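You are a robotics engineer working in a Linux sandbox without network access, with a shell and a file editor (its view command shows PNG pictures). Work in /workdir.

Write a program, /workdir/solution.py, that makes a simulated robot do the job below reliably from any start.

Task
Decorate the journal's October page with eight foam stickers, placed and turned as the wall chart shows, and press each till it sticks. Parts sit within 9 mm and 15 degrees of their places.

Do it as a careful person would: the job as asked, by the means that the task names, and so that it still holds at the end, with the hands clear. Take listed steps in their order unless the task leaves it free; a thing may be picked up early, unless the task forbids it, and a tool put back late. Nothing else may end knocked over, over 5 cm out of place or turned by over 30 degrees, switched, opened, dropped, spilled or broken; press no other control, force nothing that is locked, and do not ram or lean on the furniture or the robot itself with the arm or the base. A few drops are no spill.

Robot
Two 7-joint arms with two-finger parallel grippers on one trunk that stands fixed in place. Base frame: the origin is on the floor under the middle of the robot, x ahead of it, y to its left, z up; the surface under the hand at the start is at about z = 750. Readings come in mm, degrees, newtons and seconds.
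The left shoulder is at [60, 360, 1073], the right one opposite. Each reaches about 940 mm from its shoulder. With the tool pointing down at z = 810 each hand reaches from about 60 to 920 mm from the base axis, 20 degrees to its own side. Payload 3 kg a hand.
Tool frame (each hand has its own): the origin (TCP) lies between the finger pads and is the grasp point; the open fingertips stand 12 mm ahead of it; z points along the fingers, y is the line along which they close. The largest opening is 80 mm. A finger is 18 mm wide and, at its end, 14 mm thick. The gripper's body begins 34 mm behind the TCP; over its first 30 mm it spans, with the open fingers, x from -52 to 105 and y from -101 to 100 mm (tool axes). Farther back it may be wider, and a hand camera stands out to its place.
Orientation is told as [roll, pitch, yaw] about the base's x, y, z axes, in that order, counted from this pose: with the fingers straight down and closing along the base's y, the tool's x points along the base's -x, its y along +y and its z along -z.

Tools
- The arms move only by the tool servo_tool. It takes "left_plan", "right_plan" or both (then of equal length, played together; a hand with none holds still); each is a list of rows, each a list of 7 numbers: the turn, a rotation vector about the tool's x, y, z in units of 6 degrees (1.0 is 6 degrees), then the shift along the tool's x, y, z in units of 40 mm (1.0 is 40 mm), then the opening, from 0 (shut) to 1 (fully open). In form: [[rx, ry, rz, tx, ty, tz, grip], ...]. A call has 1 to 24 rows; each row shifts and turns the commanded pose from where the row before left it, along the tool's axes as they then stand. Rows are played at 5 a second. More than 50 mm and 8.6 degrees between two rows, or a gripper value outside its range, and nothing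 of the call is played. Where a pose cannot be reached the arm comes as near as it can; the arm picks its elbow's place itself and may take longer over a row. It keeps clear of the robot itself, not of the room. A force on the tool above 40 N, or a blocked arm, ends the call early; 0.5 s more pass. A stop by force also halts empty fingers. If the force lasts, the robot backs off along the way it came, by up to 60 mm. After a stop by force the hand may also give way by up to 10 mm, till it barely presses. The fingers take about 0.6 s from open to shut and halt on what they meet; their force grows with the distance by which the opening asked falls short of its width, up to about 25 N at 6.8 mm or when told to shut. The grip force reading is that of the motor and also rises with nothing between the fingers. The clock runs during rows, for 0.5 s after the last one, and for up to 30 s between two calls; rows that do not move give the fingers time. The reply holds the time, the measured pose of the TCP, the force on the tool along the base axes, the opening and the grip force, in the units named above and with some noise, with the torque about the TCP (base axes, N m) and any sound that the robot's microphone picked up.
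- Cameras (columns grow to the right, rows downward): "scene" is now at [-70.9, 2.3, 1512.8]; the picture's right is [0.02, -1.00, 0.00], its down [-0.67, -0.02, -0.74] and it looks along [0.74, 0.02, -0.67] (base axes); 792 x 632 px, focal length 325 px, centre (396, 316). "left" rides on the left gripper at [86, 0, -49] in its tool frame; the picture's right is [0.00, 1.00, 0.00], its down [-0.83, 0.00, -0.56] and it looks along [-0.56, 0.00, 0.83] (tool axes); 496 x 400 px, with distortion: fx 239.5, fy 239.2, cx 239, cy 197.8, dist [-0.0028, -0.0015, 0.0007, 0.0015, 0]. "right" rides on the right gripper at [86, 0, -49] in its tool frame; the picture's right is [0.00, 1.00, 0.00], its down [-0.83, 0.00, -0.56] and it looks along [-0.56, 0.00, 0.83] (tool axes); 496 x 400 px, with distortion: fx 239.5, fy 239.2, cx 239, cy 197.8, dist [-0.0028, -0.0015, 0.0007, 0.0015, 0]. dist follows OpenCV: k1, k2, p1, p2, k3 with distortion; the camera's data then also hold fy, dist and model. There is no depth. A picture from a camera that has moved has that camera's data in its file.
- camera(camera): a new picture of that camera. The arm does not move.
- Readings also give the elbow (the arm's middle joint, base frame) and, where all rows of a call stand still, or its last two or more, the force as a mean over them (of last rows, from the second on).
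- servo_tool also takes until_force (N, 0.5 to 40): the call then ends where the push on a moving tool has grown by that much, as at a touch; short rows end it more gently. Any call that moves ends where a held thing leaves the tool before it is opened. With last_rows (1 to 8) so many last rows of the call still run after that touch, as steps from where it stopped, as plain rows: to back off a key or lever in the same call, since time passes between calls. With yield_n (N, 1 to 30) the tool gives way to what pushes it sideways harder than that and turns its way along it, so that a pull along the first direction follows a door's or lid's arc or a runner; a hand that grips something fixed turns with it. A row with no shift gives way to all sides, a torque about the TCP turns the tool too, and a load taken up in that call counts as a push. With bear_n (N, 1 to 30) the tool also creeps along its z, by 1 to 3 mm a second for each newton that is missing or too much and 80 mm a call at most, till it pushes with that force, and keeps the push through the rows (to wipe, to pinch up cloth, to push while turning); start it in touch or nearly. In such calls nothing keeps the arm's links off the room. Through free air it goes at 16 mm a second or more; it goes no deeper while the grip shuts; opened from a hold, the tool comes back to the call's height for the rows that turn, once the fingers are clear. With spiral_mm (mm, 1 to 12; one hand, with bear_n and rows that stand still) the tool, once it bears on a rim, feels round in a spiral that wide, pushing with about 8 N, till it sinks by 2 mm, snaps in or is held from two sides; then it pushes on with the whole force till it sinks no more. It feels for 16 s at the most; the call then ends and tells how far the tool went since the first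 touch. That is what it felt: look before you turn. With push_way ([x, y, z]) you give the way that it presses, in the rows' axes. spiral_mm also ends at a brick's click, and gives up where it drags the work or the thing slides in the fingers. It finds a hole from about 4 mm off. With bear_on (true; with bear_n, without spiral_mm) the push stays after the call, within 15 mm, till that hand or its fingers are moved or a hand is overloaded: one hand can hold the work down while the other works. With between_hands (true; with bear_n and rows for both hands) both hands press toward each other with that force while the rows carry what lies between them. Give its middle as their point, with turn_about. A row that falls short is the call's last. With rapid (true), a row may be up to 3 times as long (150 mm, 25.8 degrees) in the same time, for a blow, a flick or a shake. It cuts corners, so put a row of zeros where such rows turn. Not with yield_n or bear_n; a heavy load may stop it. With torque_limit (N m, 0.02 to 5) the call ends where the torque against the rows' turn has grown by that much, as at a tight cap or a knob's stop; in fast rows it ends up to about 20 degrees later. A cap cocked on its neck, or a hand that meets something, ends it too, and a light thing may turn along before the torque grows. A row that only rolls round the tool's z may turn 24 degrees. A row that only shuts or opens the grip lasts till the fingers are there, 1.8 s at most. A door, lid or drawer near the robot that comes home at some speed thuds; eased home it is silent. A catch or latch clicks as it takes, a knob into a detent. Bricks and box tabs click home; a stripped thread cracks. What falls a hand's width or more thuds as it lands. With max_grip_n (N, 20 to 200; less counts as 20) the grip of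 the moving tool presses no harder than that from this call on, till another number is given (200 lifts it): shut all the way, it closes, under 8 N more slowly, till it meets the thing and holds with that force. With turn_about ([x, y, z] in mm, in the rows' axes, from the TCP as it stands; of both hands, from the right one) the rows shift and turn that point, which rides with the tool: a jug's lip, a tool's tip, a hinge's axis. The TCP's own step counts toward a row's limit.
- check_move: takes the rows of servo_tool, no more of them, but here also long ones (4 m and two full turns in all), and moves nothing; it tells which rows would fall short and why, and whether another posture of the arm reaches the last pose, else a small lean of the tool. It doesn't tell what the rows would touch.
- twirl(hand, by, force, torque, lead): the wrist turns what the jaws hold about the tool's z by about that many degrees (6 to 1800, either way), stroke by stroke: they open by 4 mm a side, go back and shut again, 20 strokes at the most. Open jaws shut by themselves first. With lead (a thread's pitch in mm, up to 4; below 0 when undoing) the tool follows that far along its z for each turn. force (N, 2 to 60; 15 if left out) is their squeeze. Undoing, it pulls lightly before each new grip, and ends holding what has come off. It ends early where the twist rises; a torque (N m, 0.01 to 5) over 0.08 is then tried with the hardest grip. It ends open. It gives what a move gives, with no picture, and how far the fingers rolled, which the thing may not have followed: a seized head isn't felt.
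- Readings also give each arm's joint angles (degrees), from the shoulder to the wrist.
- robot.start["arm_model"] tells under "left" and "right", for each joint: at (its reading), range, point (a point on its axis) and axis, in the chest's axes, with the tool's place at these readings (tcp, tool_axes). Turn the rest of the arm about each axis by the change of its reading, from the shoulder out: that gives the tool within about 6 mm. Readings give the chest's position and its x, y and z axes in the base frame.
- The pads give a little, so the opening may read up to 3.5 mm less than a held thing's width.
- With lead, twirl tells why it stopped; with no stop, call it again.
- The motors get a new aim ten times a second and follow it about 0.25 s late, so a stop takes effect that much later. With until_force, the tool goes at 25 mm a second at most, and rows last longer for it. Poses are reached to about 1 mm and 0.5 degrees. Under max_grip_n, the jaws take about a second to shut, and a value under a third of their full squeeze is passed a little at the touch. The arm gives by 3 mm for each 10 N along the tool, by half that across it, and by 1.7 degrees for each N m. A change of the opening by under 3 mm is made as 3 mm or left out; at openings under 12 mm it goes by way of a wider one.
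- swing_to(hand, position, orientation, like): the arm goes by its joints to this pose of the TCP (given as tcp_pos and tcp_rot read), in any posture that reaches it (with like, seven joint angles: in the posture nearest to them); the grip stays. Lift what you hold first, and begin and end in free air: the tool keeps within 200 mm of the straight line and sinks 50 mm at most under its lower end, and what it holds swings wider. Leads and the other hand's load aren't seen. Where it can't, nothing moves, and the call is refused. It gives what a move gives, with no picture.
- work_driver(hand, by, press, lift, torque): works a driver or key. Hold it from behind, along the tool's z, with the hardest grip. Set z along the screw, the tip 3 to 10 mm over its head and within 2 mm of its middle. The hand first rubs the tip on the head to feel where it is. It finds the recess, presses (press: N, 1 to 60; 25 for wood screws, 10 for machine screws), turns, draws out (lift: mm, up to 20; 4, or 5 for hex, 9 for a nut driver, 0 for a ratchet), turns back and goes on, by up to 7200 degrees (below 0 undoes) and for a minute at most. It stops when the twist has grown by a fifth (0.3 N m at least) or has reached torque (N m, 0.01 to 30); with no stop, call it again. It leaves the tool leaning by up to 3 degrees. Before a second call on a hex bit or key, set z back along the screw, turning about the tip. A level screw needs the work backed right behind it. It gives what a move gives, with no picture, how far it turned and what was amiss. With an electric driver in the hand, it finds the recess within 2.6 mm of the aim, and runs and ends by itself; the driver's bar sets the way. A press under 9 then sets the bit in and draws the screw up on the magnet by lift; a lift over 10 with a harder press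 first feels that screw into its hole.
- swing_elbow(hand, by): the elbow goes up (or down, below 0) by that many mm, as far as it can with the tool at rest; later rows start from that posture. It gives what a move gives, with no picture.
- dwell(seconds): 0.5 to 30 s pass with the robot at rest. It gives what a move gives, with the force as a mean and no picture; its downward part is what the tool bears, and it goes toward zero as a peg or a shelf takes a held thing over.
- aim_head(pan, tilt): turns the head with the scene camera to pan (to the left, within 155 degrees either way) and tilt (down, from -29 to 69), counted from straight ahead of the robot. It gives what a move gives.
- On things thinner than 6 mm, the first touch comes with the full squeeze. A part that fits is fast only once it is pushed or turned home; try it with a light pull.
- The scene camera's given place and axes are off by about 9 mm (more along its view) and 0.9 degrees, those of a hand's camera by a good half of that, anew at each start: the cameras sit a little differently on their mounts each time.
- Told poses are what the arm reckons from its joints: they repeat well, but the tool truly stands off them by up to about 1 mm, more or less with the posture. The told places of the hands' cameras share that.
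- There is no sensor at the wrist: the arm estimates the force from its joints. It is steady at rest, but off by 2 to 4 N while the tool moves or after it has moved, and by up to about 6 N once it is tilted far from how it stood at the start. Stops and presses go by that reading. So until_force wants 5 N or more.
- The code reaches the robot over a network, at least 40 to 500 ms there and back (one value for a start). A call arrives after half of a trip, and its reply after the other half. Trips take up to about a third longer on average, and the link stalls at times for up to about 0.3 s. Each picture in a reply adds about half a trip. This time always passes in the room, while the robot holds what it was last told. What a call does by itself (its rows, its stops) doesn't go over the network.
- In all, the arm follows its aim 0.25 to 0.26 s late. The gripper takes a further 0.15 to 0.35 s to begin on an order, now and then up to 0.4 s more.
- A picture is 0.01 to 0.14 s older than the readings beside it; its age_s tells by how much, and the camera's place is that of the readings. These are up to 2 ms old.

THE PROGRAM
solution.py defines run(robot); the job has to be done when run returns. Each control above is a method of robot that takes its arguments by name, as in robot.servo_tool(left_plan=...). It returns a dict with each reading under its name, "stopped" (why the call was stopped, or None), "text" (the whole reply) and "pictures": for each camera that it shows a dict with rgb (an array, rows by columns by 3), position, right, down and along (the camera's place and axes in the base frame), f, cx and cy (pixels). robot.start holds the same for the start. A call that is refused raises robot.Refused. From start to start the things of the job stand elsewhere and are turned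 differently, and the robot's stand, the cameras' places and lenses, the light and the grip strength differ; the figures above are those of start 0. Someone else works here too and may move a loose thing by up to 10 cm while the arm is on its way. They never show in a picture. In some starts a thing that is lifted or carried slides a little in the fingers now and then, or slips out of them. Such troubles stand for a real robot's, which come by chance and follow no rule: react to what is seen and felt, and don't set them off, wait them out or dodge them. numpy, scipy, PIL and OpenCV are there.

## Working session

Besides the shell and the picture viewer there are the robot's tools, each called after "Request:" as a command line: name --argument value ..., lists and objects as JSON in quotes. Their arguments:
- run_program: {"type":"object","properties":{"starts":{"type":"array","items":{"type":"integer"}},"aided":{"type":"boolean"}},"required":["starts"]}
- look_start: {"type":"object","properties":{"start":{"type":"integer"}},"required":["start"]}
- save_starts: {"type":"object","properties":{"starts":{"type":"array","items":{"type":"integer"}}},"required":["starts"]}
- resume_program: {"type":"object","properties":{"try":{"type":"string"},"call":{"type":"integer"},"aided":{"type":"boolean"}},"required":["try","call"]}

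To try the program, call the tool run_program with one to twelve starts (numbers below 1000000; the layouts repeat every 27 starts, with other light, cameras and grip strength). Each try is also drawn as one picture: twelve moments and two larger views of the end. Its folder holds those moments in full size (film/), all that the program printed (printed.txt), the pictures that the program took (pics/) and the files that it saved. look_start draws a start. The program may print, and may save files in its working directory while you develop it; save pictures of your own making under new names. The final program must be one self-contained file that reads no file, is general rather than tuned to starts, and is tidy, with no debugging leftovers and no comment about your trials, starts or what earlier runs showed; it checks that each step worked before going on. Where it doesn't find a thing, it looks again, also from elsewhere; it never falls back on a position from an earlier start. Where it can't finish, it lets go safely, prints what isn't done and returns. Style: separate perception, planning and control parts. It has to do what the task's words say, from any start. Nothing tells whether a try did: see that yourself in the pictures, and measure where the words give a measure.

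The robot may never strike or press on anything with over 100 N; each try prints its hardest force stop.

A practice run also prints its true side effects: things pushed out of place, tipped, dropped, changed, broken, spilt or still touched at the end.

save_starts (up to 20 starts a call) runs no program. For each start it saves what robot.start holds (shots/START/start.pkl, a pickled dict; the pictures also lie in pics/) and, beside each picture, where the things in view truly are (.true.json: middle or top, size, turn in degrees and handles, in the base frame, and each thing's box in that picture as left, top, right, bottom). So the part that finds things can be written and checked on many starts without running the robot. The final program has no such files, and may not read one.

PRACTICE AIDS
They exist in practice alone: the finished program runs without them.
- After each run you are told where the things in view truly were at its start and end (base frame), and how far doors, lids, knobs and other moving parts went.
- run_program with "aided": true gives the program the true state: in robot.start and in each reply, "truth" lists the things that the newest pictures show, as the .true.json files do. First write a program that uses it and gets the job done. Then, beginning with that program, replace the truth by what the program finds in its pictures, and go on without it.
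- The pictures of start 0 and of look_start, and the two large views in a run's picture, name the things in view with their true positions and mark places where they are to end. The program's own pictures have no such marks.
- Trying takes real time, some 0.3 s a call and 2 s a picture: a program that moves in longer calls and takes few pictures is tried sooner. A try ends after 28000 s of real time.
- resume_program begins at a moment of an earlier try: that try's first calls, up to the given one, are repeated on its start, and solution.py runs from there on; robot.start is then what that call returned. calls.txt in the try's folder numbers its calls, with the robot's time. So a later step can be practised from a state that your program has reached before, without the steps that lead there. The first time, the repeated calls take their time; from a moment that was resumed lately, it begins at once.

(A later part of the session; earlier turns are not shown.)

```bash
cd /workdir && cat parts/p6*; cat dev/debug.py; cat dev/e9.py
```

```text
# ---------------------------------------------------------------------------------------------
# Planning: what the arms can reach and where they fit
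# ---------------------------------------------------------------------------------------------

SHOULDER = {"left": np.array([60.0, 360.0, 1073.0]), "right": np.array([60.0, -360.0, 1073.0])}
PARKED = {"left": np.array([430.0, 520.0, 1020.0, 0.0, 0.0]),
          "right": np.array([430.0, -520.0, 1020.0, 0.0, 0.0])}
MIDDLE_TWIST = {"left": -45.0, "right": 45.0}   # of the last joint's range, from the arm's plane
MOST_TWIST = 152.0
UPPER_ARM, FOREARM, FOREARM_KINK = 326.6, 392.8, 12.1
WRIST_HEIGHT, WRIST_OFFSET = 207.0, 88.0
MOST_STRETCH = 712.0                            # from shoulder to wrist
TILTS = (0.0, 8.0, -8.0, 14.0, -14.0, 20.0, -20.0, 25.0, -25.0)
CARRY_Z = RAIL_Z + 34.0


def box_surface(low, high):
    spans = [np.linspace(a, b, int(np.ceil((b - a) / 16.0)) + 1) for a, b in zip(low, high)]
    points = np.array(list(product(*spans)))
    return points[np.any((points == low) | (points == high), 1)]


# The hand's surface in tool axes: body, side box, camera and its stalk, flange, button housing.
HAND_POINTS = np.concatenate([
    box_surface((-23, -102, -108), (23, 102, -34)),
    box_surface((-52, -16, -80), (-28, 16, -45)),
    box_surface((74, -22, -84), (106, 22, -52)),
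    box_surface((28, -5, -92), (76, 5, -78)),
    *(at_height(45.0 * heading(np.arange(0.0, 360.0, 20.0)), z) for z in (-105, -125, -145, -165)),
    box_surface((-36, -90, -160), (36, -45, -110)),
])
# The fingers with what they may hold; without their tips, which may pass closer over things.
FINGER_POINTS = box_surface((-22, -54, -34), (22, 54, -4))


def subdivided(waypoints, most_mm, most_degrees):
    """Poses along straight legs between waypoints, the first left out."""
    poses = []
    for start, end in zip(waypoints, waypoints[1:]):
        count = max(np.linalg.norm((end - start)[:3]) / most_mm,
                    np.linalg.norm((end - start)[3:]) / most_degrees, 1)
        poses.extend(np.linspace(start, end, int(np.ceil(count)) + 1)[1:])
    return np.array(poses)


def twist_of(hand, poses):
    return poses[..., 3] - bearing(poses[..., :2] - SHOULDER[hand][:2]) - MIDDLE_TWIST[hand]


def within_twist(hand, poses):
    """The same poses, with whole turns added to their yaw as the last joint needs them."""
    twist = twist_of(hand, poses)
    return poses + (wrapped(twist) - twist)[..., None] * [0, 0, 0, 1, 0]


def posture(hand, poses):
    """With the elbow up: the wrist's place, the forearm's direction, and the wrist's bend."""
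    pointing = tool_axes(poses)[..., 2]
    above = poses[:, :3] - WRIST_HEIGHT * pointing
    forearm = level = unit((above - SHOULDER[hand]) * [1, 1, 0])
    for _ in range(3):
        ahead = forearm + 0.5 * level
        ahead = unit(ahead - np.sum(ahead * pointing, 1, keepdims=True) * pointing)
        wrist = above - WRIST_OFFSET * ahead
        span = wrist - SHOULDER[hand]
        stretch = np.linalg.norm(span, axis=1)
        cosine = (FOREARM ** 2 + stretch ** 2 - UPPER_ARM ** 2) / (2 * FOREARM * stretch)
        dip = (np.arccos(np.clip(cosine, -1, 1)) - np.arcsin(span[:, 2] / stretch)
               + np.radians(FOREARM_KINK))
        level = unit(span * [1, 1, 0])
        forearm = level * np.cos(dip)[:, None] - np.outer(np.sin(dip), [0, 0, 1])
    return wrist, forearm, np.degrees(np.arcsin(np.sum(forearm * ahead, 1)))


def reach_costs(hand, poses):
    """0 for poses that are comfortably reached, infinite for those that aren't reached."""
    wrist, _, bend = posture(hand, poses)
    stretch = np.linalg.norm(wrist - SHOULDER[hand], axis=1)
    twist = np.abs(twist_of(hand, poses))
    cost = (np.maximum(stretch - MOST_STRETCH + 22, 0) / 15) ** 2 + (np.maximum(15 - bend, 0) / 15) ** 2
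    cost += (np.maximum(twist - MOST_TWIST + 15, 0) / 15) ** 2
    reached = (stretch < MOST_STRETCH) & (stretch > 300) & (bend > -12) & (twist < MOST_TWIST)
    return np.where(reached, cost, np.inf)


def clearances(hand, poses, obstacles, points=HAND_POINTS):
    """Least distance of hand, wrist and forearm from what stands on the desk."""
    axes = tool_axes(poses)
    surface = poses[:, None, :3] + points @ axes.transpose(0, 2, 1)
    wrist, forearm, _ = posture(hand, poses)
    balls = [(poses[:, :3] - WRIST_HEIGHT * axes[..., 2], 52), (wrist, 62),
             (wrist - 90 * forearm, 70), (wrist - 180 * forearm, 75)]
    return np.min([obstacles.gap(surface).min(1)]
                  + [obstacles.gap(middle) - radius for middle, radius in balls], 0)


def pose_costs(hand, poses, obstacles, points=HAND_POINTS):
    cost = reach_costs(hand, poses)
    reached = np.isfinite(cost)
    gap = clearances(hand, poses[reached], obstacles, points)
    cost[reached] += np.where(gap > 2, (np.maximum(18 - gap, 0) / 8) ** 3, np.inf)
    return cost


def plan_route(hand, start, goal, obstacles):
    """Waypoints from one pose to another: up, then around what is tall or else over it, down."""
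    points = np.r_[HAND_POINTS, FINGER_POINTS]
    shifts = np.r_[[[0.0, 0.0]], *(r * heading(np.arange(0.0, 360.0, 45.0)) for r in (60, 130, 210))]
    shifts = np.pad(shifts, ((0, 0), (0, 3)))
    over_all = obstacles.highest + 45.0
    for floor in (CARRY_Z, over_all):
        first, last = (raised(pose, max(floor - pose[2], 0.0)) for pose in (start, goal))
        needed = min(25.0, *clearances(hand, np.array([first, last]), obstacles, points) - 1.5)

        def passable(one, other):
            poses = subdivided([one, other], 15.0, 6.0)
            return (np.isfinite(reach_costs(hand, poses)[:-1]).all()
                    and clearances(hand, poses, obstacles, points).min() >= needed)

        if passable(first, last):
            return [first, last, goal]
        exits = [pose for pose in first + shifts if passable(first, pose)]
        entries = [pose for pose in last + shifts if passable(pose, last)]
        routes = [[first, one, other, last, goal] for one, other in product(exits, entries)]
        routes.sort(key=lambda route: np.linalg.norm(np.diff(route, axis=0)[:, :3], axis=1).sum())
        for route in routes:
            if passable(route[1], route[2]):
                return route
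    raise Failure(f"the {hand} arm has no free way")


def aimed_poses(target, distance, yaws, tilts):
    """Poses whose camera has the target at this distance, in the part that no finger hides."""
    poses = np.pad(grid(yaws, tilts).reshape(-1, 2), ((0, 0), (3, 0)))
    slant = np.radians(CAMERA_SLANT - 9.0 - poses[:, 4])
    sight = np.c_[heading(poses[:, 3]) * np.sin(slant)[:, None], -np.cos(slant)]
    poses[:, :3] = target - distance * sight - tool_axes(poses) @ CAMERA_AT
    return poses


def plan_view(hand, target, distance, obstacles, like, steadiness=0.3):
    """Cost and pose of a steep view of a point, turned not far from a given pose."""
    yaws = like[3] + np.arange(-180.0, 180.0, 15.0)
    tilts = np.r_[like[4], np.arange(-15.0, 31.0, 10.0)]
    farther = np.array([1.0, 1.2, 1.45])
    poses = np.concatenate([aimed_poses(target, distance * by, yaws, tilts) for by in farther])
    poses = within_twist(hand, poses)
    cost = pose_costs(hand, poses, obstacles, np.r_[HAND_POINTS, FINGER_POINTS])
    cost += np.repeat(4.0 * (farther - 1), len(poses) // len(farther))
    cost += ((CAMERA_SLANT - 9.0 - poses[:, 4]) / 30) ** 2
    cost += steadiness * np.abs(poses[:, 3:] - like[3:]) @ [1 / 60, 1 / 20]
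    cost[poses[:, 2] < target[2] + 60] = np.inf
    return cost.min(), poses[cost.argmin()]


# ---------------------------------------------------------------------------------------------
# Planning: how the fingers meet a sticker
# ---------------------------------------------------------------------------------------------

PICK_PLAY = 4.5      # between a finger that comes down and the sticker beside it
RELEASE_PLAY = 1.5   # the same when the finger leaves
NUDGE_PLAY = 3.5
SQUASH = 7.0         # by which the opening asked falls short of a gripped sticker's width
DEPTHS = (0.0, 2.5, 5.0)

# A contact: the TCP's place and the hand's yaw in the sticker's axes, the hand's tilt, how deep
# the fingers go under the sticker, the span that they must clear, the sticker's width between
# the pads, and the side that a finger pushes to.
CONTACT = np.dtype([(name, float) for name in
                    ("x", "y", "yaw", "tilt", "depth", "span", "width", "side", "cost")])


def tip_span(tilt, height):
    """From where to where a finger reaches ahead of the TCP, up to a height over its lowest edge."""
    angle = np.radians(np.maximum(np.abs(tilt), 1e-3))
    edge = FINGER_HALF_WIDTH * np.cos(angle) - TIP_REACH * np.sin(angle)
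    near = edge - np.minimum(height / np.tan(angle), 2 * FINGER_HALF_WIDTH * np.cos(angle))
    far = edge + height * np.tan(angle)
    return np.where(tilt >= 0, [near, far], [-far, -near])


def tilt_cost(tilt):
    return (tilt / (22.0 if tilt > 0 else 16.0)) ** 2


def flanks(outline, yaw):
    """Functions for how far a sticker reaches to the left and to the right of a hand's heading."""
    ahead, left = turned(outline, -yaw).T
    order = np.roll(np.arange(len(ahead)), -ahead.argmin())
    split = ahead[order].argmax()
    sides = sorted((order[:split + 1], order[:split - 1:-1]), key=lambda side: -left[side].mean())
    return [lambda at, side=side, sign=sign: np.interp(at, ahead[side], sign * left[side])
            for side, sign in zip(sides, (1, -1))]


def grip_contacts(sticker):
    """Edge grips all round a sticker; the cheaper, the less it can turn or be squeezed out."""
    contacts, middles = [], np.arange(-6.0, 6.1, 1.5)[:, None]
    for yaw in np.arange(0.0, 360.0, 6.0):
        left, right = flanks(sticker.outline, yaw)
        for tilt, depth in product(TILTS, DEPTHS):
            pad = np.linspace(*tip_span(tilt, depth + 2.5), 13)
            tcp = middles - pad.mean()
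            stations, bearing_at, slopes, reaches, lengths = tcp + pad, [], [], [], []
            for flank in (left, right):
                reach = flank(stations)
                dent = np.maximum(reach - reach.max(1, keepdims=True) + 2.0, 0)
                share = dent / dent.sum(1, keepdims=True)
                bearing_at.append(np.sum(share * stations, 1))
                slopes.append(np.sum(share * (flank(stations + 1) - flank(stations - 1)) / 2, 1))
                reaches.append(reach.max(1))
                lengths.append(dent.mean(1) / 2.0 * np.ptp(pad))
            width = reaches[0] + reaches[1]
            skew = (bearing_at[0] - bearing_at[1]) / width
            slide = np.maximum(np.abs(slopes[0] + skew), np.abs(slopes[1] - skew))
            cost = ((slide / 0.2) ** 2 + (np.mean(bearing_at, 0) / 7) ** 2
                    + 1.0 - np.max(lengths, 0) / 24 - np.min(lengths, 0) / 36)
            best = cost.argmin()
            aside = (reaches[0][best] - reaches[1][best]) / 2
            swept = tcp[best] + np.linspace(*tip_span(tilt, depth + 4.5) + [-1.5, 1.5], 13)
            span = 2 * max(left(swept).max() - aside, right(swept).max() + aside)
            contacts.append((*turned([tcp[best, 0], aside], yaw), yaw, tilt, depth, span,
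                             width[best], 0.0, cost[best] + tilt_cost(tilt) - 0.25 * depth))
    return np.rec.array(contacts, CONTACT)


def press_contacts():
    """Ways to set the shut fingertips on a sticker's middle."""
    return np.rec.array(
        [(*turned([-tip_span(tilt, 0.5).mean(), 0.0], yaw), yaw, tilt, 0, 0, 0, 0, tilt_cost(tilt))
         for yaw, tilt in product(np.arange(0.0, 360.0, 10.0), TILTS)], CONTACT)


def nudge_contacts(sticker):
    """Ways to set the shut fingers beside a sticker, so as to push it with a finger's back."""
    contacts = []
    for yaw in np.arange(0.0, 360.0, 15.0):
        for (side, flank), tilt in product(zip((-1, 1), flanks(sticker.outline, yaw)), TILTS):
            tcp = -tip_span(tilt, 2.0).mean()
            reach = flank(tcp + np.linspace(*tip_span(tilt, 4.5), 9))
            aside = -side * (reach.max() + NUDGE_PLAY + FINGER_THICKNESS)
            contacts.append((*turned([tcp, aside], yaw), yaw, tilt, 0, 0, 0, side,
                             tilt_cost(tilt) + (np.ptp(reach) / 5) ** 2))
    return np.rec.array(contacts, CONTACT)


def contact_poses(hand, contacts, place):
    """Poses of these contacts, with the fingertips level with the sticker's underside."""
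    xy = place.outward(np.stack([contacts.x, contacts.y], -1))
    z = place.z - THICKNESS + tip_depth(contacts.tilt)
    poses = np.stack([xy[..., 0], xy[..., 1], z, place.turn + contacts.yaw, contacts.tilt], -1)
    return within_twist(hand, poses)


def finger_costs(contacts, poses, clutter, play):
    """Cost of bringing the fingertips close to low things, given as points on their tops."""
    tips = poses[:, 2:3] - tip_depth(poses[:, 4:])
    near = np.linalg.norm(clutter[:, :2] - poses[:, :2].mean(0), axis=1) < 70
    clutter = clutter[near & (clutter[:, 2] > tips.min() + 1.0)]
    ahead, left = np.moveaxis(turned(clutter[:, :2] - poses[:, None, :2], -poses[:, 3:4]), -1, 0)
    over_tips = clutter[:, 2] - tips
    back, front = tip_span(poses[:, 4:], np.maximum(over_tips, 0.0) + 0.5)
    inner = (contacts.width[:, None] - SQUASH) / 2
    outer = contacts.span[:, None] / 2 + play + FINGER_THICKNESS
    gaps = np.max([back - ahead, ahead - front, inner - np.abs(left), np.abs(left) - outer], 0)
    gap = np.where(over_tips > 1.0, gaps, np.inf).min(1, initial=10.0)
    return np.where(gap > 0.5, (np.maximum(5.0 - gap, 0) / 2) ** 2, 40.0 - 5.0 * gap)


def contact_costs(hand, contacts, place, obstacles, clutter, play=0.0, depth=0.0):
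    """Cost of each contact with a sticker at a place, the fingers going so deep under it."""
    poses = contact_poses(hand, contacts, place)
    poses[:, 2] -= depth
    cost = pose_costs(hand, poses, obstacles)
    cost[(depth > 0) & (place.z < RAIL_Z) & np.isfinite(cost)] = np.inf
    fits = np.isfinite(cost)
    if fits.any():
        cost[fits] += finger_costs(contacts[fits], poses[fits], clutter, play)
    return cost


class Choice(NamedTuple):
    cost: float
    hand: str
    contact: np.record


def cheapest(costs, contacts):
    """The best of the contacts, given their costs for each hand."""
    return min((Choice(cost.min(), hand, contacts[cost.argmin()]) for hand, cost in costs.items()),
               key=lambda choice: choice.cost)


RELAY_COST = 2.5


def plan_transfer(grips, penalties, source, goal, rests, obstacles, clutter):
    """The grip for a sticker's next move, and the place that the move ends at.

    Where no grip suits both ends, the sticker is first laid on one of the resting places.
    """
    def picking(hand, some, place):
        return contact_costs(hand, some, place, obstacles, clutter, PICK_PLAY, some.depth)

    def laying(hand, some, place):
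        return contact_costs(hand, some, place, obstacles, clutter, RELEASE_PLAY)

    def leg(known, other_costs, other_place, keep):
        choices = []
        for hand in HANDS:
            best = np.argsort(known[hand])[:keep]
            cost = known[hand][best] + other_costs(hand, grips[best], other_place)
            choices.append(cheapest({hand: cost}, grips[best]))
        return min(choices, key=lambda choice: choice.cost)

    at_source = {hand: grips.cost + penalties[hand] + picking(hand, grips, source)
                 for hand in HANDS}
    at_goal = {hand: np.where(grips.depth == 0, grips.cost + laying(hand, grips, goal), np.inf)
               for hand in HANDS}
    direct = leg(at_source, laying, goal, len(grips))
    total, best = direct.cost, (direct, goal)
    least = RELAY_COST + sum(min(map(np.min, end.values())) for end in (at_source, at_goal))
    for rest in rests:
        if total <= least + 0.3:
            break
        first = leg(at_source, laying, rest, 40)
        cost = RELAY_COST + first.cost + leg(at_goal, picking, rest, 30).cost
        if cost < total:
            total, best = cost, (first, rest)
    if not np.isfinite(total):
        raise Failure("no grip on it is within reach and clear of other things")
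    return best


# ---- development logging ----
import pickle, time, traceback
_LOG = open('log.txt', 'w')
_S = {'t': 0.0, 'truth': {}, 'fresh': {}, 'n': 0, 'depth': 0, 'job': None, 'calls': 0}
_NAMES = ['ice cream', 'donut', 'ice lolly', 'macaron', 'strawberry', 'cupcake', 'cheesecake', 'chocolate cake']
np.set_printoptions(linewidth=200, suppress=True, precision=1)
def _log(*a):
    print('%6.1f c%-4d' % (_S['t'], _S['calls']), '  ' * _S['depth'], *a, file=_LOG, flush=True)
def _name(k):
    j = _S['job']
    return _NAMES[j.stickers.index(k)] if j and k in j.stickers else '?'
def _fmt(v):
    if isinstance(v, Sticker): return _name(v)
    if isinstance(v, Place): return '(%.1f %.1f %.1f %.1f)' % tuple(v)
    if isinstance(v, Arm): return v.hand
    if isinstance(v, np.record): return '<x%.1f y%.1f yaw%.0f t%.0f d%.1f o%.1f w%.1f s%.0f c%.1f>' % tuple(v)
    if isinstance(v, np.recarray): return 'contacts'
    if isinstance(v, np.ndarray): return str(v) if v.size < 7 else 'arr'
    if isinstance(v, (float, np.floating)): return '%.2f' % v
    if isinstance(v, (tuple, list)): return '[' + ' '.join(map(_fmt, v[:8])) + ']'
    if isinstance(v, (View, Pattern, Obstacles)): return type(v).__name__
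    if isinstance(v, dict): return 'dict'
    return str(v)
def _trace(cls, name, enter=True, after=None):
    inner = getattr(cls, name)
    def outer(self, *a, **k):
        if enter: _log(name, *map(_fmt, a)); _S['depth'] += 1
        try:
            r = inner(self, *a, **k)
        except Exception as e:
            _log('!!', name, type(e).__name__, e); raise
        finally:
            if enter: _S['depth'] -= 1
        if after: _log(' ' + name, *([] if enter else map(_fmt, a)), '->', _fmt(r), after(self, r, *a))
        return r
    setattr(cls, name, outer)
def _true(k, place):
    t = _S['fresh'].get('foam %s sticker' % _name(k))
    if not t: return ''
    p = _tplace(k, t); a = _S['job'].arms[_S['job'].working]
    return 'TRUE %s tilt %s err(hand axes) %s %.0f' % (_fmt(p), t['tilt'], turned(place.xy - p.xy, -a.pose[3]), wrapped(place.turn - p.turn))
_DT = [-10, 0, 20, 0, 0, -20, 0, 20]
def _tplace(k, t):
    dt = _DT[_S['job'].stickers.index(k)]; o = turned(k.outline, dt)
    return Place(*(t['centre'][:2] - turned((o.min(0) + o.max(0)) / 2, t['yaw'] + 90)), t['centre'][2] + 2, wrapped(t['yaw'] + 90 + dt))
def _armstate(a): return '%s pose %s F %s open %.1f asked %.1f sq %.1f elbow %s' % (a.hand, a.pose, a.force, a.opening, a.asked_opening, a.squeeze, np.int32(a.elbow))
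for _n in ('prepare', 'decorate_with', 'transfer', 'pick', 'lay', 'press', 'nudge', 'let_go', 'withdraw', 'hunt'): _trace(Job, _n)
_trace(Job, 'sticks', True, lambda s, r, k: '')
_trace(Job, 'calibrate', False, lambda s, r, a: np.round(a.mount, 2))
_trace(Job, 'locate', False, lambda s, r, k: 'off %s %s' % (_fmt(s.offset(k)), _true(k, r)))
_trace(Job, 'confirm', False, lambda s, r, k, p: '')
_trace(Job, 'last_look', False, lambda s, r, a, k, l: _true(k, r))
_trace(Job, 'grip_as_held', False, lambda s, r, a, k, g: _true(k, hand_place(a.pose)))
_trace(Job, 'choose', False, lambda s, r, *a: '')
_trace(Job, 'note_page', False, lambda s, r, *a: '%s %s %s' % (s.working, _fmt(s.desk.page), [(t['centre'], t['yaw']) for n, t in _S['fresh'].items() if 'journal' in n]))
for _n in ('grip', 'press_down', 'feel_down'): _trace(Arm, _n, False, lambda s, r, *a: _armstate(s))
_note, _look, _play, _init, _plan = Arm.note, Arm.look, Arm.play, Job.__init__, plan_transfer
def _n2(self, reply):
    _S['t'] = reply.get('t', _S['t']); _S['truth'].update({t['name']: t for t in reply.get('truth') or []}); _note(self, reply); self.elbow = reply[self.hand + '_elbow']
Arm.note = _n2
def _p2(self, steps, **o):
    _S['calls'] += -(-len(steps) // 24)
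    r = _play(self, steps, **o)
    if r and 'as was asked' not in r: _log('STOP', r[:70], _armstate(self))
    return r
Arm.play = _p2
def _l2(self):
    _S['calls'] += 1
    r = self.robot.camera(camera=self.hand)
    _S['fresh'] = {t['name']: t for t in r.get('truth') or []}
    return View(r['pictures'][self.hand], self.pose[:3], self.axes, self.opening, self.mount)
Arm.look = _l2
def _i2(self, robot):
    _init(self, robot); _S['job'] = self
Job.__init__ = _i2
def plan_transfer(*a):
    r = _plan(*a); _log('plan', _fmt(r)); return r

def run(robot):
    job = Job(robot); job.prepare(); desk = job.desk
    seed = int(abs(robot.start['left_tcp_pos'][0] * 10 + robot.start['right_tcp_pos'][1] * 130))
    rng = np.random.default_rng(seed); out = open('grips.txt', 'w'); rec = []
    def true(k):
        t = _S['truth']['foam %s sticker' % _name(k)]; return _tplace(k, t), t['tilt']
    for j in [0, 2, 1, 5, 4, 6, 7, 3]:
        k = job.stickers[j]; G = job.grips[k]; goal = k.goal
        k.goal = Place(-25, -3, THICKNESS, 0.0)
        try:
            for _ in range(4):
                job.locate(k)
                if job.offset(k)[0] < 12: break
                try: job.transfer(k)
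                except Failure: job.let_go()
        except Failure:
            job.let_go(); continue
        base = np.array([c - tilt_cost(t) for c, t in zip(G.cost, G.tilt)])
        arm = job.travel('left', np.array([*desk.page.xy, 850, -30, 0.])); arm.look(); arm.rest(0.4)
        for n in range(14 if j == 0 else 7):
            p, _ = true(k); p = p._replace(z=761.0); desk.places[k] = p
            if not desk.on_page(p, -5): break
            tilt = rng.choice([0, 0, 8, -8, 14, 20, -20, 25, -25])
            ok = (G.tilt == tilt) & (base < 2.0) & (G.depth == 0)
            ok &= contact_costs('left', G, p, desk.obstacles, desk.clutter(k), PICK_PLAY) < 3
            if not ok.any(): continue
            cand = np.nonzero(ok)[0]; turn = np.abs(contact_poses('left', G[cand], p)[:, 3] - arm.pose[3])
            i = rng.choice(cand[turn < max(110, turn.min() + 1)]); g = G[i]; pose = contact_poses('left', g, p)
            try:
                job.travel('left', raised(pose, 15)); arm.set_opening(g.span + 2 * PICK_PLAY); arm.set_down(pose); dz = arm.pose[2] - pose[2]
                hand = hand_place(arm.pose).relative_to(true(k)[0])
                arm.grip(g.width)
                q, qt = true(k); r = q.relative_to(hand_place(arm.pose)); r0 = p.relative_to(hand_place(arm.pose))
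                line = '%s y%.0f t%.0f w%.1f base %.1f dz %.1f | open %.1f sq %.1f moved %s turn %.0f tilt %s' % (_name(k), g.yaw, g.tilt, g.width, base[i], dz, arm.opening, arm.squeeze, r.xy - r0.xy, wrapped(r.turn - r0.turn), qt)
                first = arm.holding
                stop = arm.shift(-DOWN * 12, 4.0)
                stop = stop or arm.shift(np.array([-50., 20, 0]), 15) or arm.shift(np.array([50., -20, 0]), 15)
                q, qt = true(k); r = q.relative_to(hand_place(arm.pose))
                line += ' | z %.0f sq %.1f %s moved %s turn %.0f tilt %s' % (q.z - p.z, arm.squeeze, 'STOP' if stop else '', r.xy - r0.xy, wrapped(r.turn - r0.turn), qt)
                rec.append((j, tuple(g), base[i], tuple(hand), first, arm.holding))
                line = ('OK   ' if arm.holding else 'LOST ' if first else 'MISS ') + line
                home = pose.copy()
                if arm.holding:
                    home[:2] += desk.page.carrying(k.goal).xy - p.xy; arm.set_down(home)
                arm.set_opening(g.span + 2 * RELEASE_PLAY); arm.follow([raised(arm.pose, 15)], 10)
                q, qt = true(k); desk.places[k] = q._replace(z=761.0)
                line += ' | laid %s %.0f' % (q.xy - desk.page.carrying(k.goal).xy, wrapped(q.turn - p.turn))
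            except Failure as f:
                line = '%s %s FAIL %s' % (_name(k), _fmt(g), f); job.let_go()
            print(line, file=out, flush=True); pickle.dump(rec, open('grips.pkl', 'wb'))
        k.goal = goal
        job.decorate_with(k)
    job.withdraw(); job.report()
```

```bash
cd /workdir && cat runs/014_start44/printed.txt; grep -n -E "press|STOP|sticks|nudge" runs/014_start44/log.txt | cut -c1-230 | head -70; ls runs/014_start44 runs/014_start44/film
```

```text
Not done: the sticker for 28 mm from the page's left and 30 mm from its top: it wasn't pressed hard enough.
Not done: the sticker for 77 mm from the page's left and 24 mm from its top: it didn't stick.
Not done: the sticker for 120 mm from the page's left and 33 mm from its top: no grip on it is within reach and clear of other things.
Not done: the sticker for 119 mm from the page's left and 99 mm from its top: it wasn't pressed hard enough.
Done: the sticker for 19 mm from the page's left and 135 mm from its top, off by 2.9 mm and 5 degrees.
Not done: the sticker for 23 mm from the page's left and 183 mm from its top: it wasn't where it had been seen.
Not done: the sticker for 68 mm from the page's left and 185 mm from its top: it wasn't pressed hard enough.
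Not done: the sticker for 117 mm from the page's left and 180 mm from its top: the fingers didn't get hold of it.
35: 253.0 c131   STOP stopped in row 3 (left hand): the held thing left the tool; the comman left pose [574.9 121.8 779.6  43.   14.1] F [-1.6 -1.9 -0.8] open 35.4 asked 36.7 sq 0.0 elbow [ 310  334 1281]
75: 494.6 c259     press ice cream 28.00 4.00
79: 509.6 c268       STOP stopped in row 5 (left hand): the force on the tool passed its limit a left pose [682.7 175.4 773.3 -89.8   0. ] F [-7.4  4.  27.4] open 1.7 asked 0.0 sq 0.1 elbow [ 340  344 1240]
80: 516.4 c270        press_down 28.00 4.00 -> 4.71 left pose [682.3 175.4 788.9 -89.8  -0. ] F [ 0.2 -0.7  0.4] open 0.0 asked 0.0 sq 0.1 elbow [ 334  345 1249]
81: 517.6 c271       !! press Failure it wasn't pressed hard enough
85: 523.9 c275     press ice cream 30.00 8.00
89: 537.4 c283       STOP stopped in row 10 (left hand): the force on the tool passed its limit  left pose [682.8 175.8 773.3 -90.2  -0.3] F [-8.4  1.7 19.7] open 0.0 asked 0.0 sq 0.4 elbow [ 340  344 1240]
90: 548.6 c286        press_down 30.00 8.00 -> 1.63 left pose [682.6 175.6 786.4 -90.2  -0.3] F [-0.5  0.9 -0.3] open 0.0 asked 0.0 sq 0.2 elbow [ 335  344 1248]
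91: 549.8 c287       !! press Failure it wasn't pressed hard enough
95: 556.2 c291     press ice cream 32.00 12.00
99: 570.9 c300       STOP stopped in row 2 (left hand): the force on the tool passed its limit a left pose [685.  174.8 773.1 -90.1  -0.2] F [-3.8  0.2  7.7] open 9.9 asked 0.0 sq 0.0 elbow [ 340  341 1240]
100: 587.4 c304        press_down 32.00 12.00 -> 5.57 left pose [684.7 174.8 792.2 -90.1  -0.1] F [-0.8  1.2 -2.1] open 0.0 asked 0.0 sq 0.0 elbow [ 333  343 1251]
101: 588.6 c305       !! press Failure it wasn't pressed hard enough
105: 594.8 c309     press ice cream 32.00 16.00
109: 610.7 c318       STOP stopped in row 6 (left hand): the force on the tool passed its limit a left pose [687.2 173.7 772.7 -90.3  -0.1] F [-7.8  0.9 28.3] open 9.9 asked 0.0 sq 0.0 elbow [ 341  338 1237]
110: 631.7 c323        press_down 32.00 16.00 -> 5.49 left pose [686.2 173.9 792.3 -90.3   0. ] F [-0.4 -1.  -1. ] open 0.0 asked 0.0 sq 0.0 elbow [ 333  340 1251]
111: 632.9 c324       !! press Failure it wasn't pressed hard enough
127: 671.4 c347     press ice cream 32.00 20.00
131: 688.1 c357       STOP stopped in row 4 (left hand): the force on the tool passed its limit a left pose [683.9 175.5 773.2 -85.4  -0.1] F [ 0.3 -1.2  1. ] open 3.1 asked 0.0 sq 0.1 elbow [ 338  334 1241]
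132: 713.7 c363        press_down 32.00 20.00 -> 6.28 left pose [683.7 175.9 791.6 -85.4  -0.1] F [-1.2  1.4 -1.4] open 0.0 asked 0.0 sq 0.0 elbow [ 331  335 1252]
133: 714.9 c364       !! press Failure it wasn't pressed hard enough
137: 721.2 c368     press ice cream 32.00 24.00
141: 734.7 c376       STOP stopped in row 9 (left hand): the force on the tool passed its limit a left pose [684.6 174.7 772.9 -85.1  -0.1] F [1.  0.  3.2] open 8.8 asked 0.0 sq 1.5 elbow [ 338  332 1241]
142: 763.9 c382        press_down 32.00 24.00 -> 3.21 left pose [684.3 174.8 787.2 -85.1  -0.1] F [-0.4 -0.8 -0.2] open 0.0 asked 0.0 sq 0.0 elbow [ 333  332 1251]
143: 765.1 c383       !! press Failure it wasn't pressed hard enough
147: 771.4 c387     press ice cream 32.00 28.00
151: 786.6 c396       STOP stopped in row 3 (left hand): the force on the tool passed its limit a left pose [688.  174.8 773.2 -85.2  -0.2] F [-3.4  1.4  7.9] open 0.0 asked 0.0 sq 0.0 elbow [ 338  331 1240]
152: 820.8 c403        press_down 32.00 28.00 -> 4.66 left pose [687.3 174.8 793.2 -85.2  -0.2] F [ 0.9  0.4 -0.8] open 0.0 asked 0.0 sq 0.0 elbow [ 332  333 1252]
153: 822.0 c404       !! press Failure it wasn't pressed hard enough
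220:1136.4 c567         STOP stopped in row 5 (left hand): the held thing left the tool; the comman left pose [547.7 105.8 771.9 -70.8 -25.2] F [1.  0.2 1.5] open 21.1 asked 21.6 sq 0.0 elbow [ 317  373 1274]
232:1163.9 c582         STOP stopped in row 6 (left hand): the held thing left the tool; the comman left pose [546.9  97.  772.  -60.6 -25.3] F [-0.2  0.3  2.4] open 20.7 asked 21.6 sq 0.1 elbow [ 313  343 1279]
256:1225.5 c617         STOP stopped in row 4 (left hand): the held thing left the tool; the comman left pose [544.6 104.8 772.7 -70.9 -25.1] F [0.9 0.4 2.5] open 17.7 asked 18.4 sq 0.9 elbow [ 313  363 1278]
339:1580.6 c806     press donut 28.00 4.00
343:1605.2 c818        press_down 28.00 4.00 -> 27.58 left pose [ 686.3  119.3  778.2 -120.3    0.4] F [ 1.3 -0.1  0.7] open 0.0 asked 0.0 sq 13.8 elbow [ 341  313 1229]
344:1606.4 c819     sticks donut
347:1611.7 c822       nudge donut 3.50
353:1632.5 c834      sticks -> False 
356:1634.4 c836     press donut 30.00 8.00
360:1664.3 c849        press_down 30.00 8.00 -> 27.58 left pose [687.  119.  778.6 -91.1   0. ] F [-1.2 -1.7 -0.5] open 0.0 asked 0.0 sq 13.6 elbow [ 338  303 1232]
361:1665.5 c850     sticks donut
364:1670.5 c853       nudge donut 3.50
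370:1691.0 c865      sticks -> False 
373:1692.9 c867     press donut 32.00 12.00
377:1729.1 c882        press_down 32.00 12.00 -> 29.80 left pose [690.  117.6 778.6 -81.2   0. ] F [ 0.7 -1.2 -0.9] open 0.0 asked 0.0 sq 16.1 elbow [ 339  297 1231]
378:1730.3 c883     sticks donut
381:1735.4 c886       nudge donut 3.50
387:1756.1 c898      sticks -> False 
390:1758.0 c900     press donut 32.00 16.00
394:1773.7 c909       STOP stopped in row 4 (left hand): the force on the tool passed its limit a left pose [689.3 116.4 773.  -85.4  -0.4] F [ 1.4 -0.2  4.7] open 0.0 asked 0.0 sq 0.8 elbow [ 340  298 1228]
395:1794.7 c914        press_down 32.00 16.00 -> 3.91 left pose [689.6 116.8 793.8 -85.4  -0.4] F [ 0.2 -1.   0.1] open 0.0 asked 0.0 sq 0.0 elbow [ 334  302 1239]
396:1795.9 c915       !! press Failure it wasn't pressed hard enough
400:1802.6 c919     press donut 32.00 20.00
404:1816.9 c927       STOP stopped in row 10 (left hand): the force on the tool passed its limit  left pose [691.5 116.6 773.1 -86.2  -0.3] F [-0.1 -0.4 15.3] open 9.9 asked 0.0 sq 0.1 elbow [ 341  298 1226]
405:1842.1 c933        press_down 32.00 20.00 -> 3.68 left pose [691.2 116.5 786.9 -86.2  -0.3] F [-0.8 -1.8  0.2] open 0.0 asked 0.0 sq 0.2 elbow [ 337  301 1235]
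406:1843.3 c934       !! press Failure it wasn't pressed hard enough
410:1850.0 c938     press donut 32.00 24.00
414:1868.2 c948       STOP stopped in row 5 (left hand): the force on the tool passed its limit a left pose [697.2 114.3 773.1 -85.6  -0.1] F [-4.9  2.7 28.2] open 0.0 asked 0.0 sq 0.0 elbow [ 343  297 1221]
415:1897.8 c954        press_down 32.00 24.00 -> 8.62 left pose [695.9 114.3 794.2 -85.6  -0.1] F [-0.9  0.  -1. ] open 0.0 asked 0.0 sq 0.0 elbow [ 337  299 1235]
416:1899.0 c955       !! press Failure it wasn't pressed hard enough
420:1905.7 c959     press donut 32.00 28.00
424:1958.8 c977        press_down 32.00 28.00 -> 29.26 left pose [697.6 108.9 780.2 -85.8  -8.1] F [ 1.8 -0.4 -0.1] open 0.0 asked 0.0 sq 17.5 elbow [ 345  315 1226]
425:1960.0 c978     sticks donut
428:1965.3 c981       nudge donut 3.50
434:1987.2 c994      sticks -> False 
465:2117.1 c1063  STOP stopped in row 6 (left hand): the held thing left the tool; the comman left pose [550.7 136.3 783.    6.  -20.1] F [ 1.8 -0.2 -0.1] open 14.3 asked 15.3 sq 0.1 elbow [ 239  215 1305]
489:2258.1 c1137        STOP stopped in row 2 (left hand): the held thing left the tool; the comman left pose [ 590.2  110.2  770.5 -157.9    7.9] F [0.1 0.6 0.9] open 26.5 asked 26.8 sq 0.1 elbow [ 311  313 1276]
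508:2306.6 c1164    press cupcake 28.00 4.00
512:2330.7 c1176       press_down 28.00 4.00 -> 28.63 left pose [535.9 167.7 779.1 -69.9  -0.1] F [-0.8  0.5 -0.8] open 0.0 asked 0.0 sq 16.9 elbow [ 274  317 1316]
513:2331.9 c1177    sticks cupcake
516:2336.8 c1180      nudge cupcake 3.50
runs/014_start44:
calls.txt
film
film.png
grips.pkl
grips.txt
log.txt
pics
printed.txt
solution.py

runs/014_start44/film:
00_0s.png
01_90s.png
02_233s.png
03_454s.png
04_867s.png
05_1187s.png
06_1800s.png
07_2454s.png
08_3019s.png
09_3525s.png
10_4334s.png
11_4805s.png
```

View /workdir/runs/014_start44/film.png

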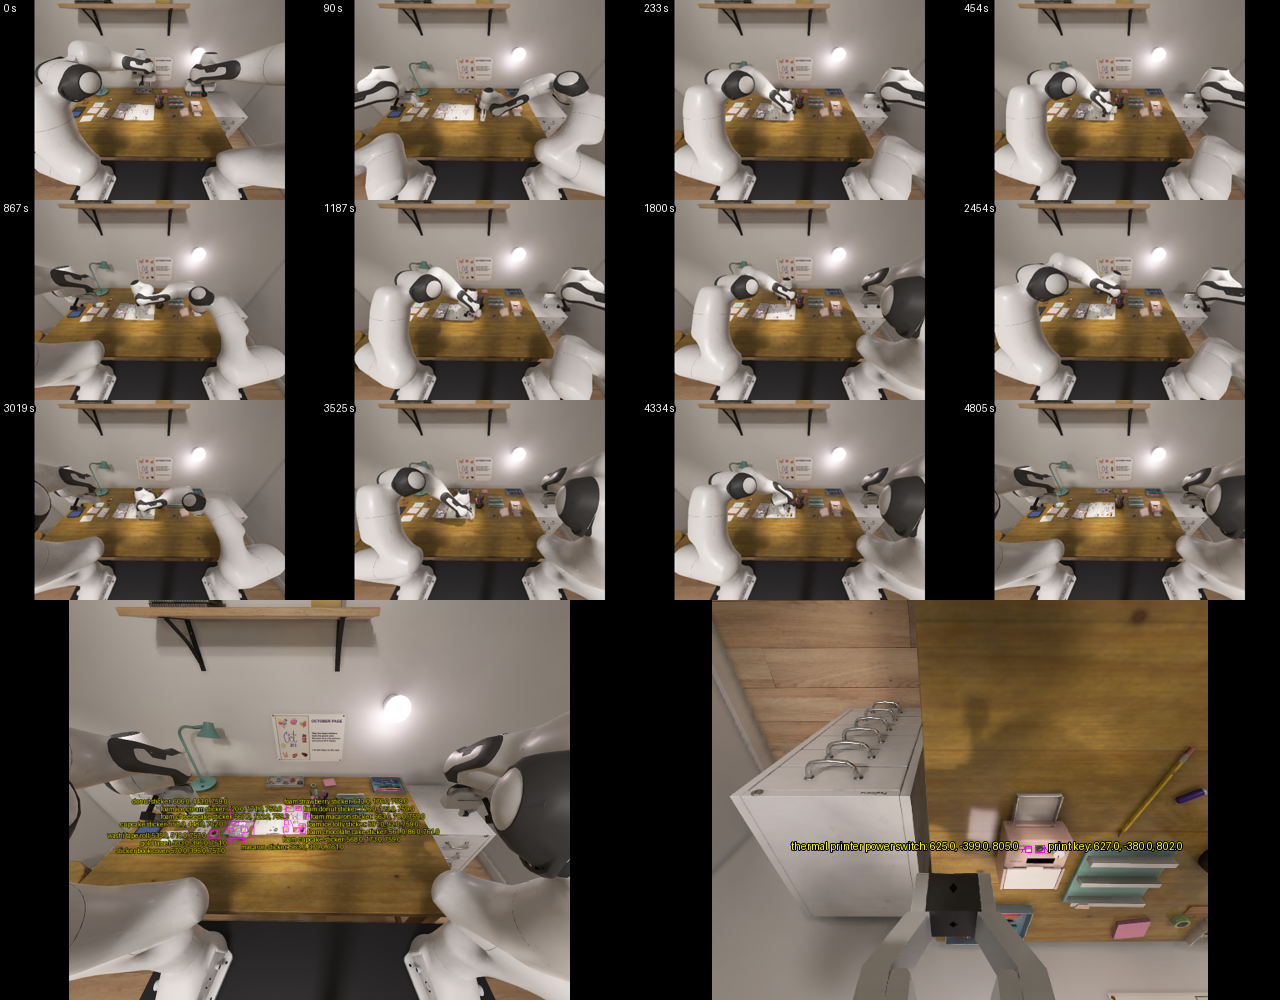

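```bash
cd /workdir && sed -n 339,372p runs/014_start44/log.txt | cut -c1-260; grep -n -E "press_down|sticks ->" runs/014_start5/log.txt | cut -c1-200 | head -50
```

```text
1580.6 c806     press donut 28.00 4.00
1580.6 c806        choose donut contacts [] -> [0.01 left <x-0.0 y-0.0 yaw240 t0 d0.0 o0.0 w0.0 s0 c0.0>] 
1583.7 c808        last_look left donut [6.00 10.00] -> (687.0 118.9 761.0 -0.7) TRUE (687.2 117.2 761.0 -1.0) tilt 0 err(hand axes) [-1.4 -1. ] 0
1590.9 c812        feel_down [ 687.   118.9  773.  -120.7    0. ] 6.00 -> True left pose [ 687.   119.3  773.3 -120.3    0.4] F [-0.4 -0.7  1.1] open 0.0 asked 0.0 sq 14.2 elbow [ 344  312 1227]
1605.2 c818        press_down 28.00 4.00 -> 27.58 left pose [ 686.3  119.3  778.2 -120.3    0.4] F [ 1.3 -0.1  0.7] open 0.0 asked 0.0 sq 13.8 elbow [ 341  313 1229]
1606.4 c819     sticks donut
1611.7 c822        note_page View -> True left (607.0 124.5 757.0 -0.1) []
1611.7 c822        locate donut -> (688.3 119.9 761.0 -1.0) off [2.11 0.91] TRUE (686.2 117.2 761.0 -1.0) tilt 0 err(hand axes) [-3.4  0.5] 0
1611.7 c822       nudge donut 3.50
1611.7 c822          choose donut contacts arr -> [0.47 left <x-32.4 y-0.0 yaw270 t0 d0.0 o0.0 w0.0 s1 c0.4>] 
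1615.0 c824          last_look left donut [6.00 10.00] -> (686.3 118.9 761.0 -0.3) TRUE (686.2 117.2 761.0 -1.0) tilt 0 err(hand axes) [-1.7  0.1] 1
1622.5 c828          feel_down [653.9 119.1 769.  -90.3   0. ] 4.50 -> True left pose [653.2 119.2 769.3 -90.3   0.1] F [ 1.7 -0.6  2.8] open 0.0 asked 0.0 sq 15.4 elbow [ 330  303 1248]
1632.5 c834        note_page View -> True left (605.5 124.6 757.0 -0.1) []
1632.5 c834        locate donut -> (688.3 119.8 761.0 -1.5) off [2.87 1.41] TRUE (688.2 116.2 761.0 -2.0) tilt 0 err(hand axes) [-3.6  0.1] 0
1632.5 c834      sticks -> False 
1634.4 c836      note_page View -> True left (605.4 124.8 757.0 -0.1) []
1634.4 c836      locate donut -> (688.3 120.0 761.0 -1.5) off [2.94 1.39] TRUE (688.2 116.2 761.0 -2.0) tilt 0 err(hand axes) [-3.8  0.1] 0
1634.4 c836     press donut 30.00 8.00
1634.4 c836        choose donut contacts [] -> [0.02 left <x-0.0 y-0.0 yaw270 t0 d0.0 o0.0 w0.0 s0 c0.0>] 
1637.3 c838        last_look left donut [6.00 10.00] -> (687.4 118.8 761.0 -0.9) TRUE (688.2 116.2 761.0 -2.0) tilt 0 err(hand axes) [-2.6 -0.8] 1
1644.8 c842        feel_down [687.4 118.8 773.  -90.9   0. ] 6.00 -> True left pose [687.5 119.1 773.3 -91.1   0. ] F [-0.3  0.1 -0.3] open 0.0 asked 0.0 sq 14.2 elbow [ 341  302 1229]
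1664.3 c849        press_down 30.00 8.00 -> 27.58 left pose [687.  119.  778.6 -91.1   0. ] F [-1.2 -1.7 -0.5] open 0.0 asked 0.0 sq 13.6 elbow [ 338  303 1232]
1665.5 c850     sticks donut
1670.5 c853        note_page View -> True left (605.3 124.7 757.0 -0.1) []
1670.5 c853        locate donut -> (689.0 119.5 761.0 -1.7) off [3.37 1.62] TRUE (688.2 116.2 761.0 -2.0) tilt 0 err(hand axes) [-3.3  0.8] 0
1670.5 c853       nudge donut 3.50
1670.5 c853          choose donut contacts arr -> [0.41 left <x-32.4 y-0.0 yaw270 t0 d0.0 o0.0 w0.0 s1 c0.4>] 
1673.5 c855          last_look left donut [6.00 10.00] -> (688.6 118.3 761.0 -0.8) TRUE (688.2 116.2 761.0 -2.0) tilt 0 err(hand axes) [-2.1  0.3] 1
1680.9 c859          feel_down [656.2 118.8 769.  -90.8   0. ] 4.50 -> True left pose [655.9 118.9 769.4 -91.   -0.1] F [-0.5 -0.2  1.2] open 0.0 asked 0.0 sq 17.8 elbow [ 331  303 1246]
1691.0 c865        note_page View -> True left (605.7 124.8 757.0 -0.1) []
1691.0 c865        locate donut -> (691.4 119.4 761.0 -2.3) off [5.20 2.19] TRUE (691.2 116.2 761.0 -3.0) tilt 0 err(hand axes) [-3.2  0.2] 1
1691.0 c865      sticks -> False 
1692.9 c867      note_page View -> True left (605.6 124.7 757.0 -0.1) []
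1692.9 c867      locate donut -> (691.3 119.4 761.0 -2.2) off [5.18 2.18] TRUE (691.2 116.2 761.0 -3.0) tilt 0 err(hand axes) [-3.2  0.1] 1
85: 534.2 c269        press_down 28.00 4.00 -> 3.70 left pose [683.1 173.1 790.  -90.5  -0.3] F [-0.6  0.2 -0.7] open 0.0 asked 0.0 sq 0.1 elbow [ 328  319 1254]
95: 571.8 c287        press_down 30.00 8.00 -> 4.85 left pose [684.9 171.3 791.  -90.   -0.1] F [-0.7 -0.1 -1.2] open 0.0 asked 0.0 sq 0.1 elbow [ 328  320 1253]
105: 613.0 c305        press_down 32.00 12.00 -> 5.87 left pose [687.7 170.4 792.8 -90.   -0.4] F [-0.9 -0.1 -0.9] open 0.0 asked 0.0 sq 0.1 elbow [ 329  320 1254]
130: 697.8 c347        press_down 32.00 16.00 -> 30.51 left pose [ 682.6  174.3  778.6 -107.    -0. ] F [-0.2  0.5  0.4] open 0.0 asked 0.0 sq 28.2 elbow [ 335  329 1246]
146: 754.4 c378      sticks -> True 
301:1425.4 c716        press_down 28.00 4.00 -> 27.72 left pose [682.2 122.1 778.4 -73.7  -0. ] F [-0.3  0.3 -1.2] open 0.0 asked 0.0 sq 28.1 elbow [ 362  395 1191]
311:1454.0 c732      sticks -> False 
319:1482.7 c745        press_down 30.00 8.00 -> 3.69 left pose [682.9 121.  785.4 -63.4  -0.2] F [-1.1 -0.5 -1.2] open 0.0 asked 0.0 sq 0.0 elbow [ 358  388 1201]
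329:1523.8 c763        press_down 32.00 12.00 -> 6.18 left pose [683.6 119.1 792.6 -62.1  -0.1] F [-0.7  0.6 -0.9] open 0.0 asked 0.0 sq 0.0 elbow [ 357  385 1206]
339:1573.0 c784        press_down 32.00 16.00 -> 5.40 left pose [688.  117.8 792.  -63.1  -0.3] F [-1.5 -0.2 -0.5] open 0.0 asked 0.0 sq 0.1 elbow [ 358  380 1205]
349:1624.5 c804        press_down 32.00 20.00 -> 4.05 left pose [691.7 117.4 792.6 -62.9  -0.2] F [-0.8  0.5 -0.6] open 0.0 asked 0.0 sq 0.0 elbow [ 358  376 1206]
358:1682.2 c825        press_down 32.00 24.00 -> 30.38 left pose [692.3 118.2 779.  -93.   -0.1] F [-0.8 -0.4 -1.3] open 0.0 asked 0.0 sq 28.5 elbow [ 364  384 1190]
374:1736.5 c855      sticks -> False 
382:1791.2 c873        press_down 32.00 28.00 -> 5.83 left pose [693.  114.3 792.3 -88.1  -0.2] F [-1.9  0.1 -1.8] open 0.0 asked 0.0 sq 0.1 elbow [ 359  374 1204]
391:1857.6 c896        press_down 32.00 32.00 -> 28.99 left pose [693.8 108.1 779.8 -87.8  -8.3] F [ 0.7 -0.1 -1.1] open 0.0 asked 0.0 sq 27.3 elbow [ 362  388 1193]
401:1886.6 c912      sticks -> True 
```

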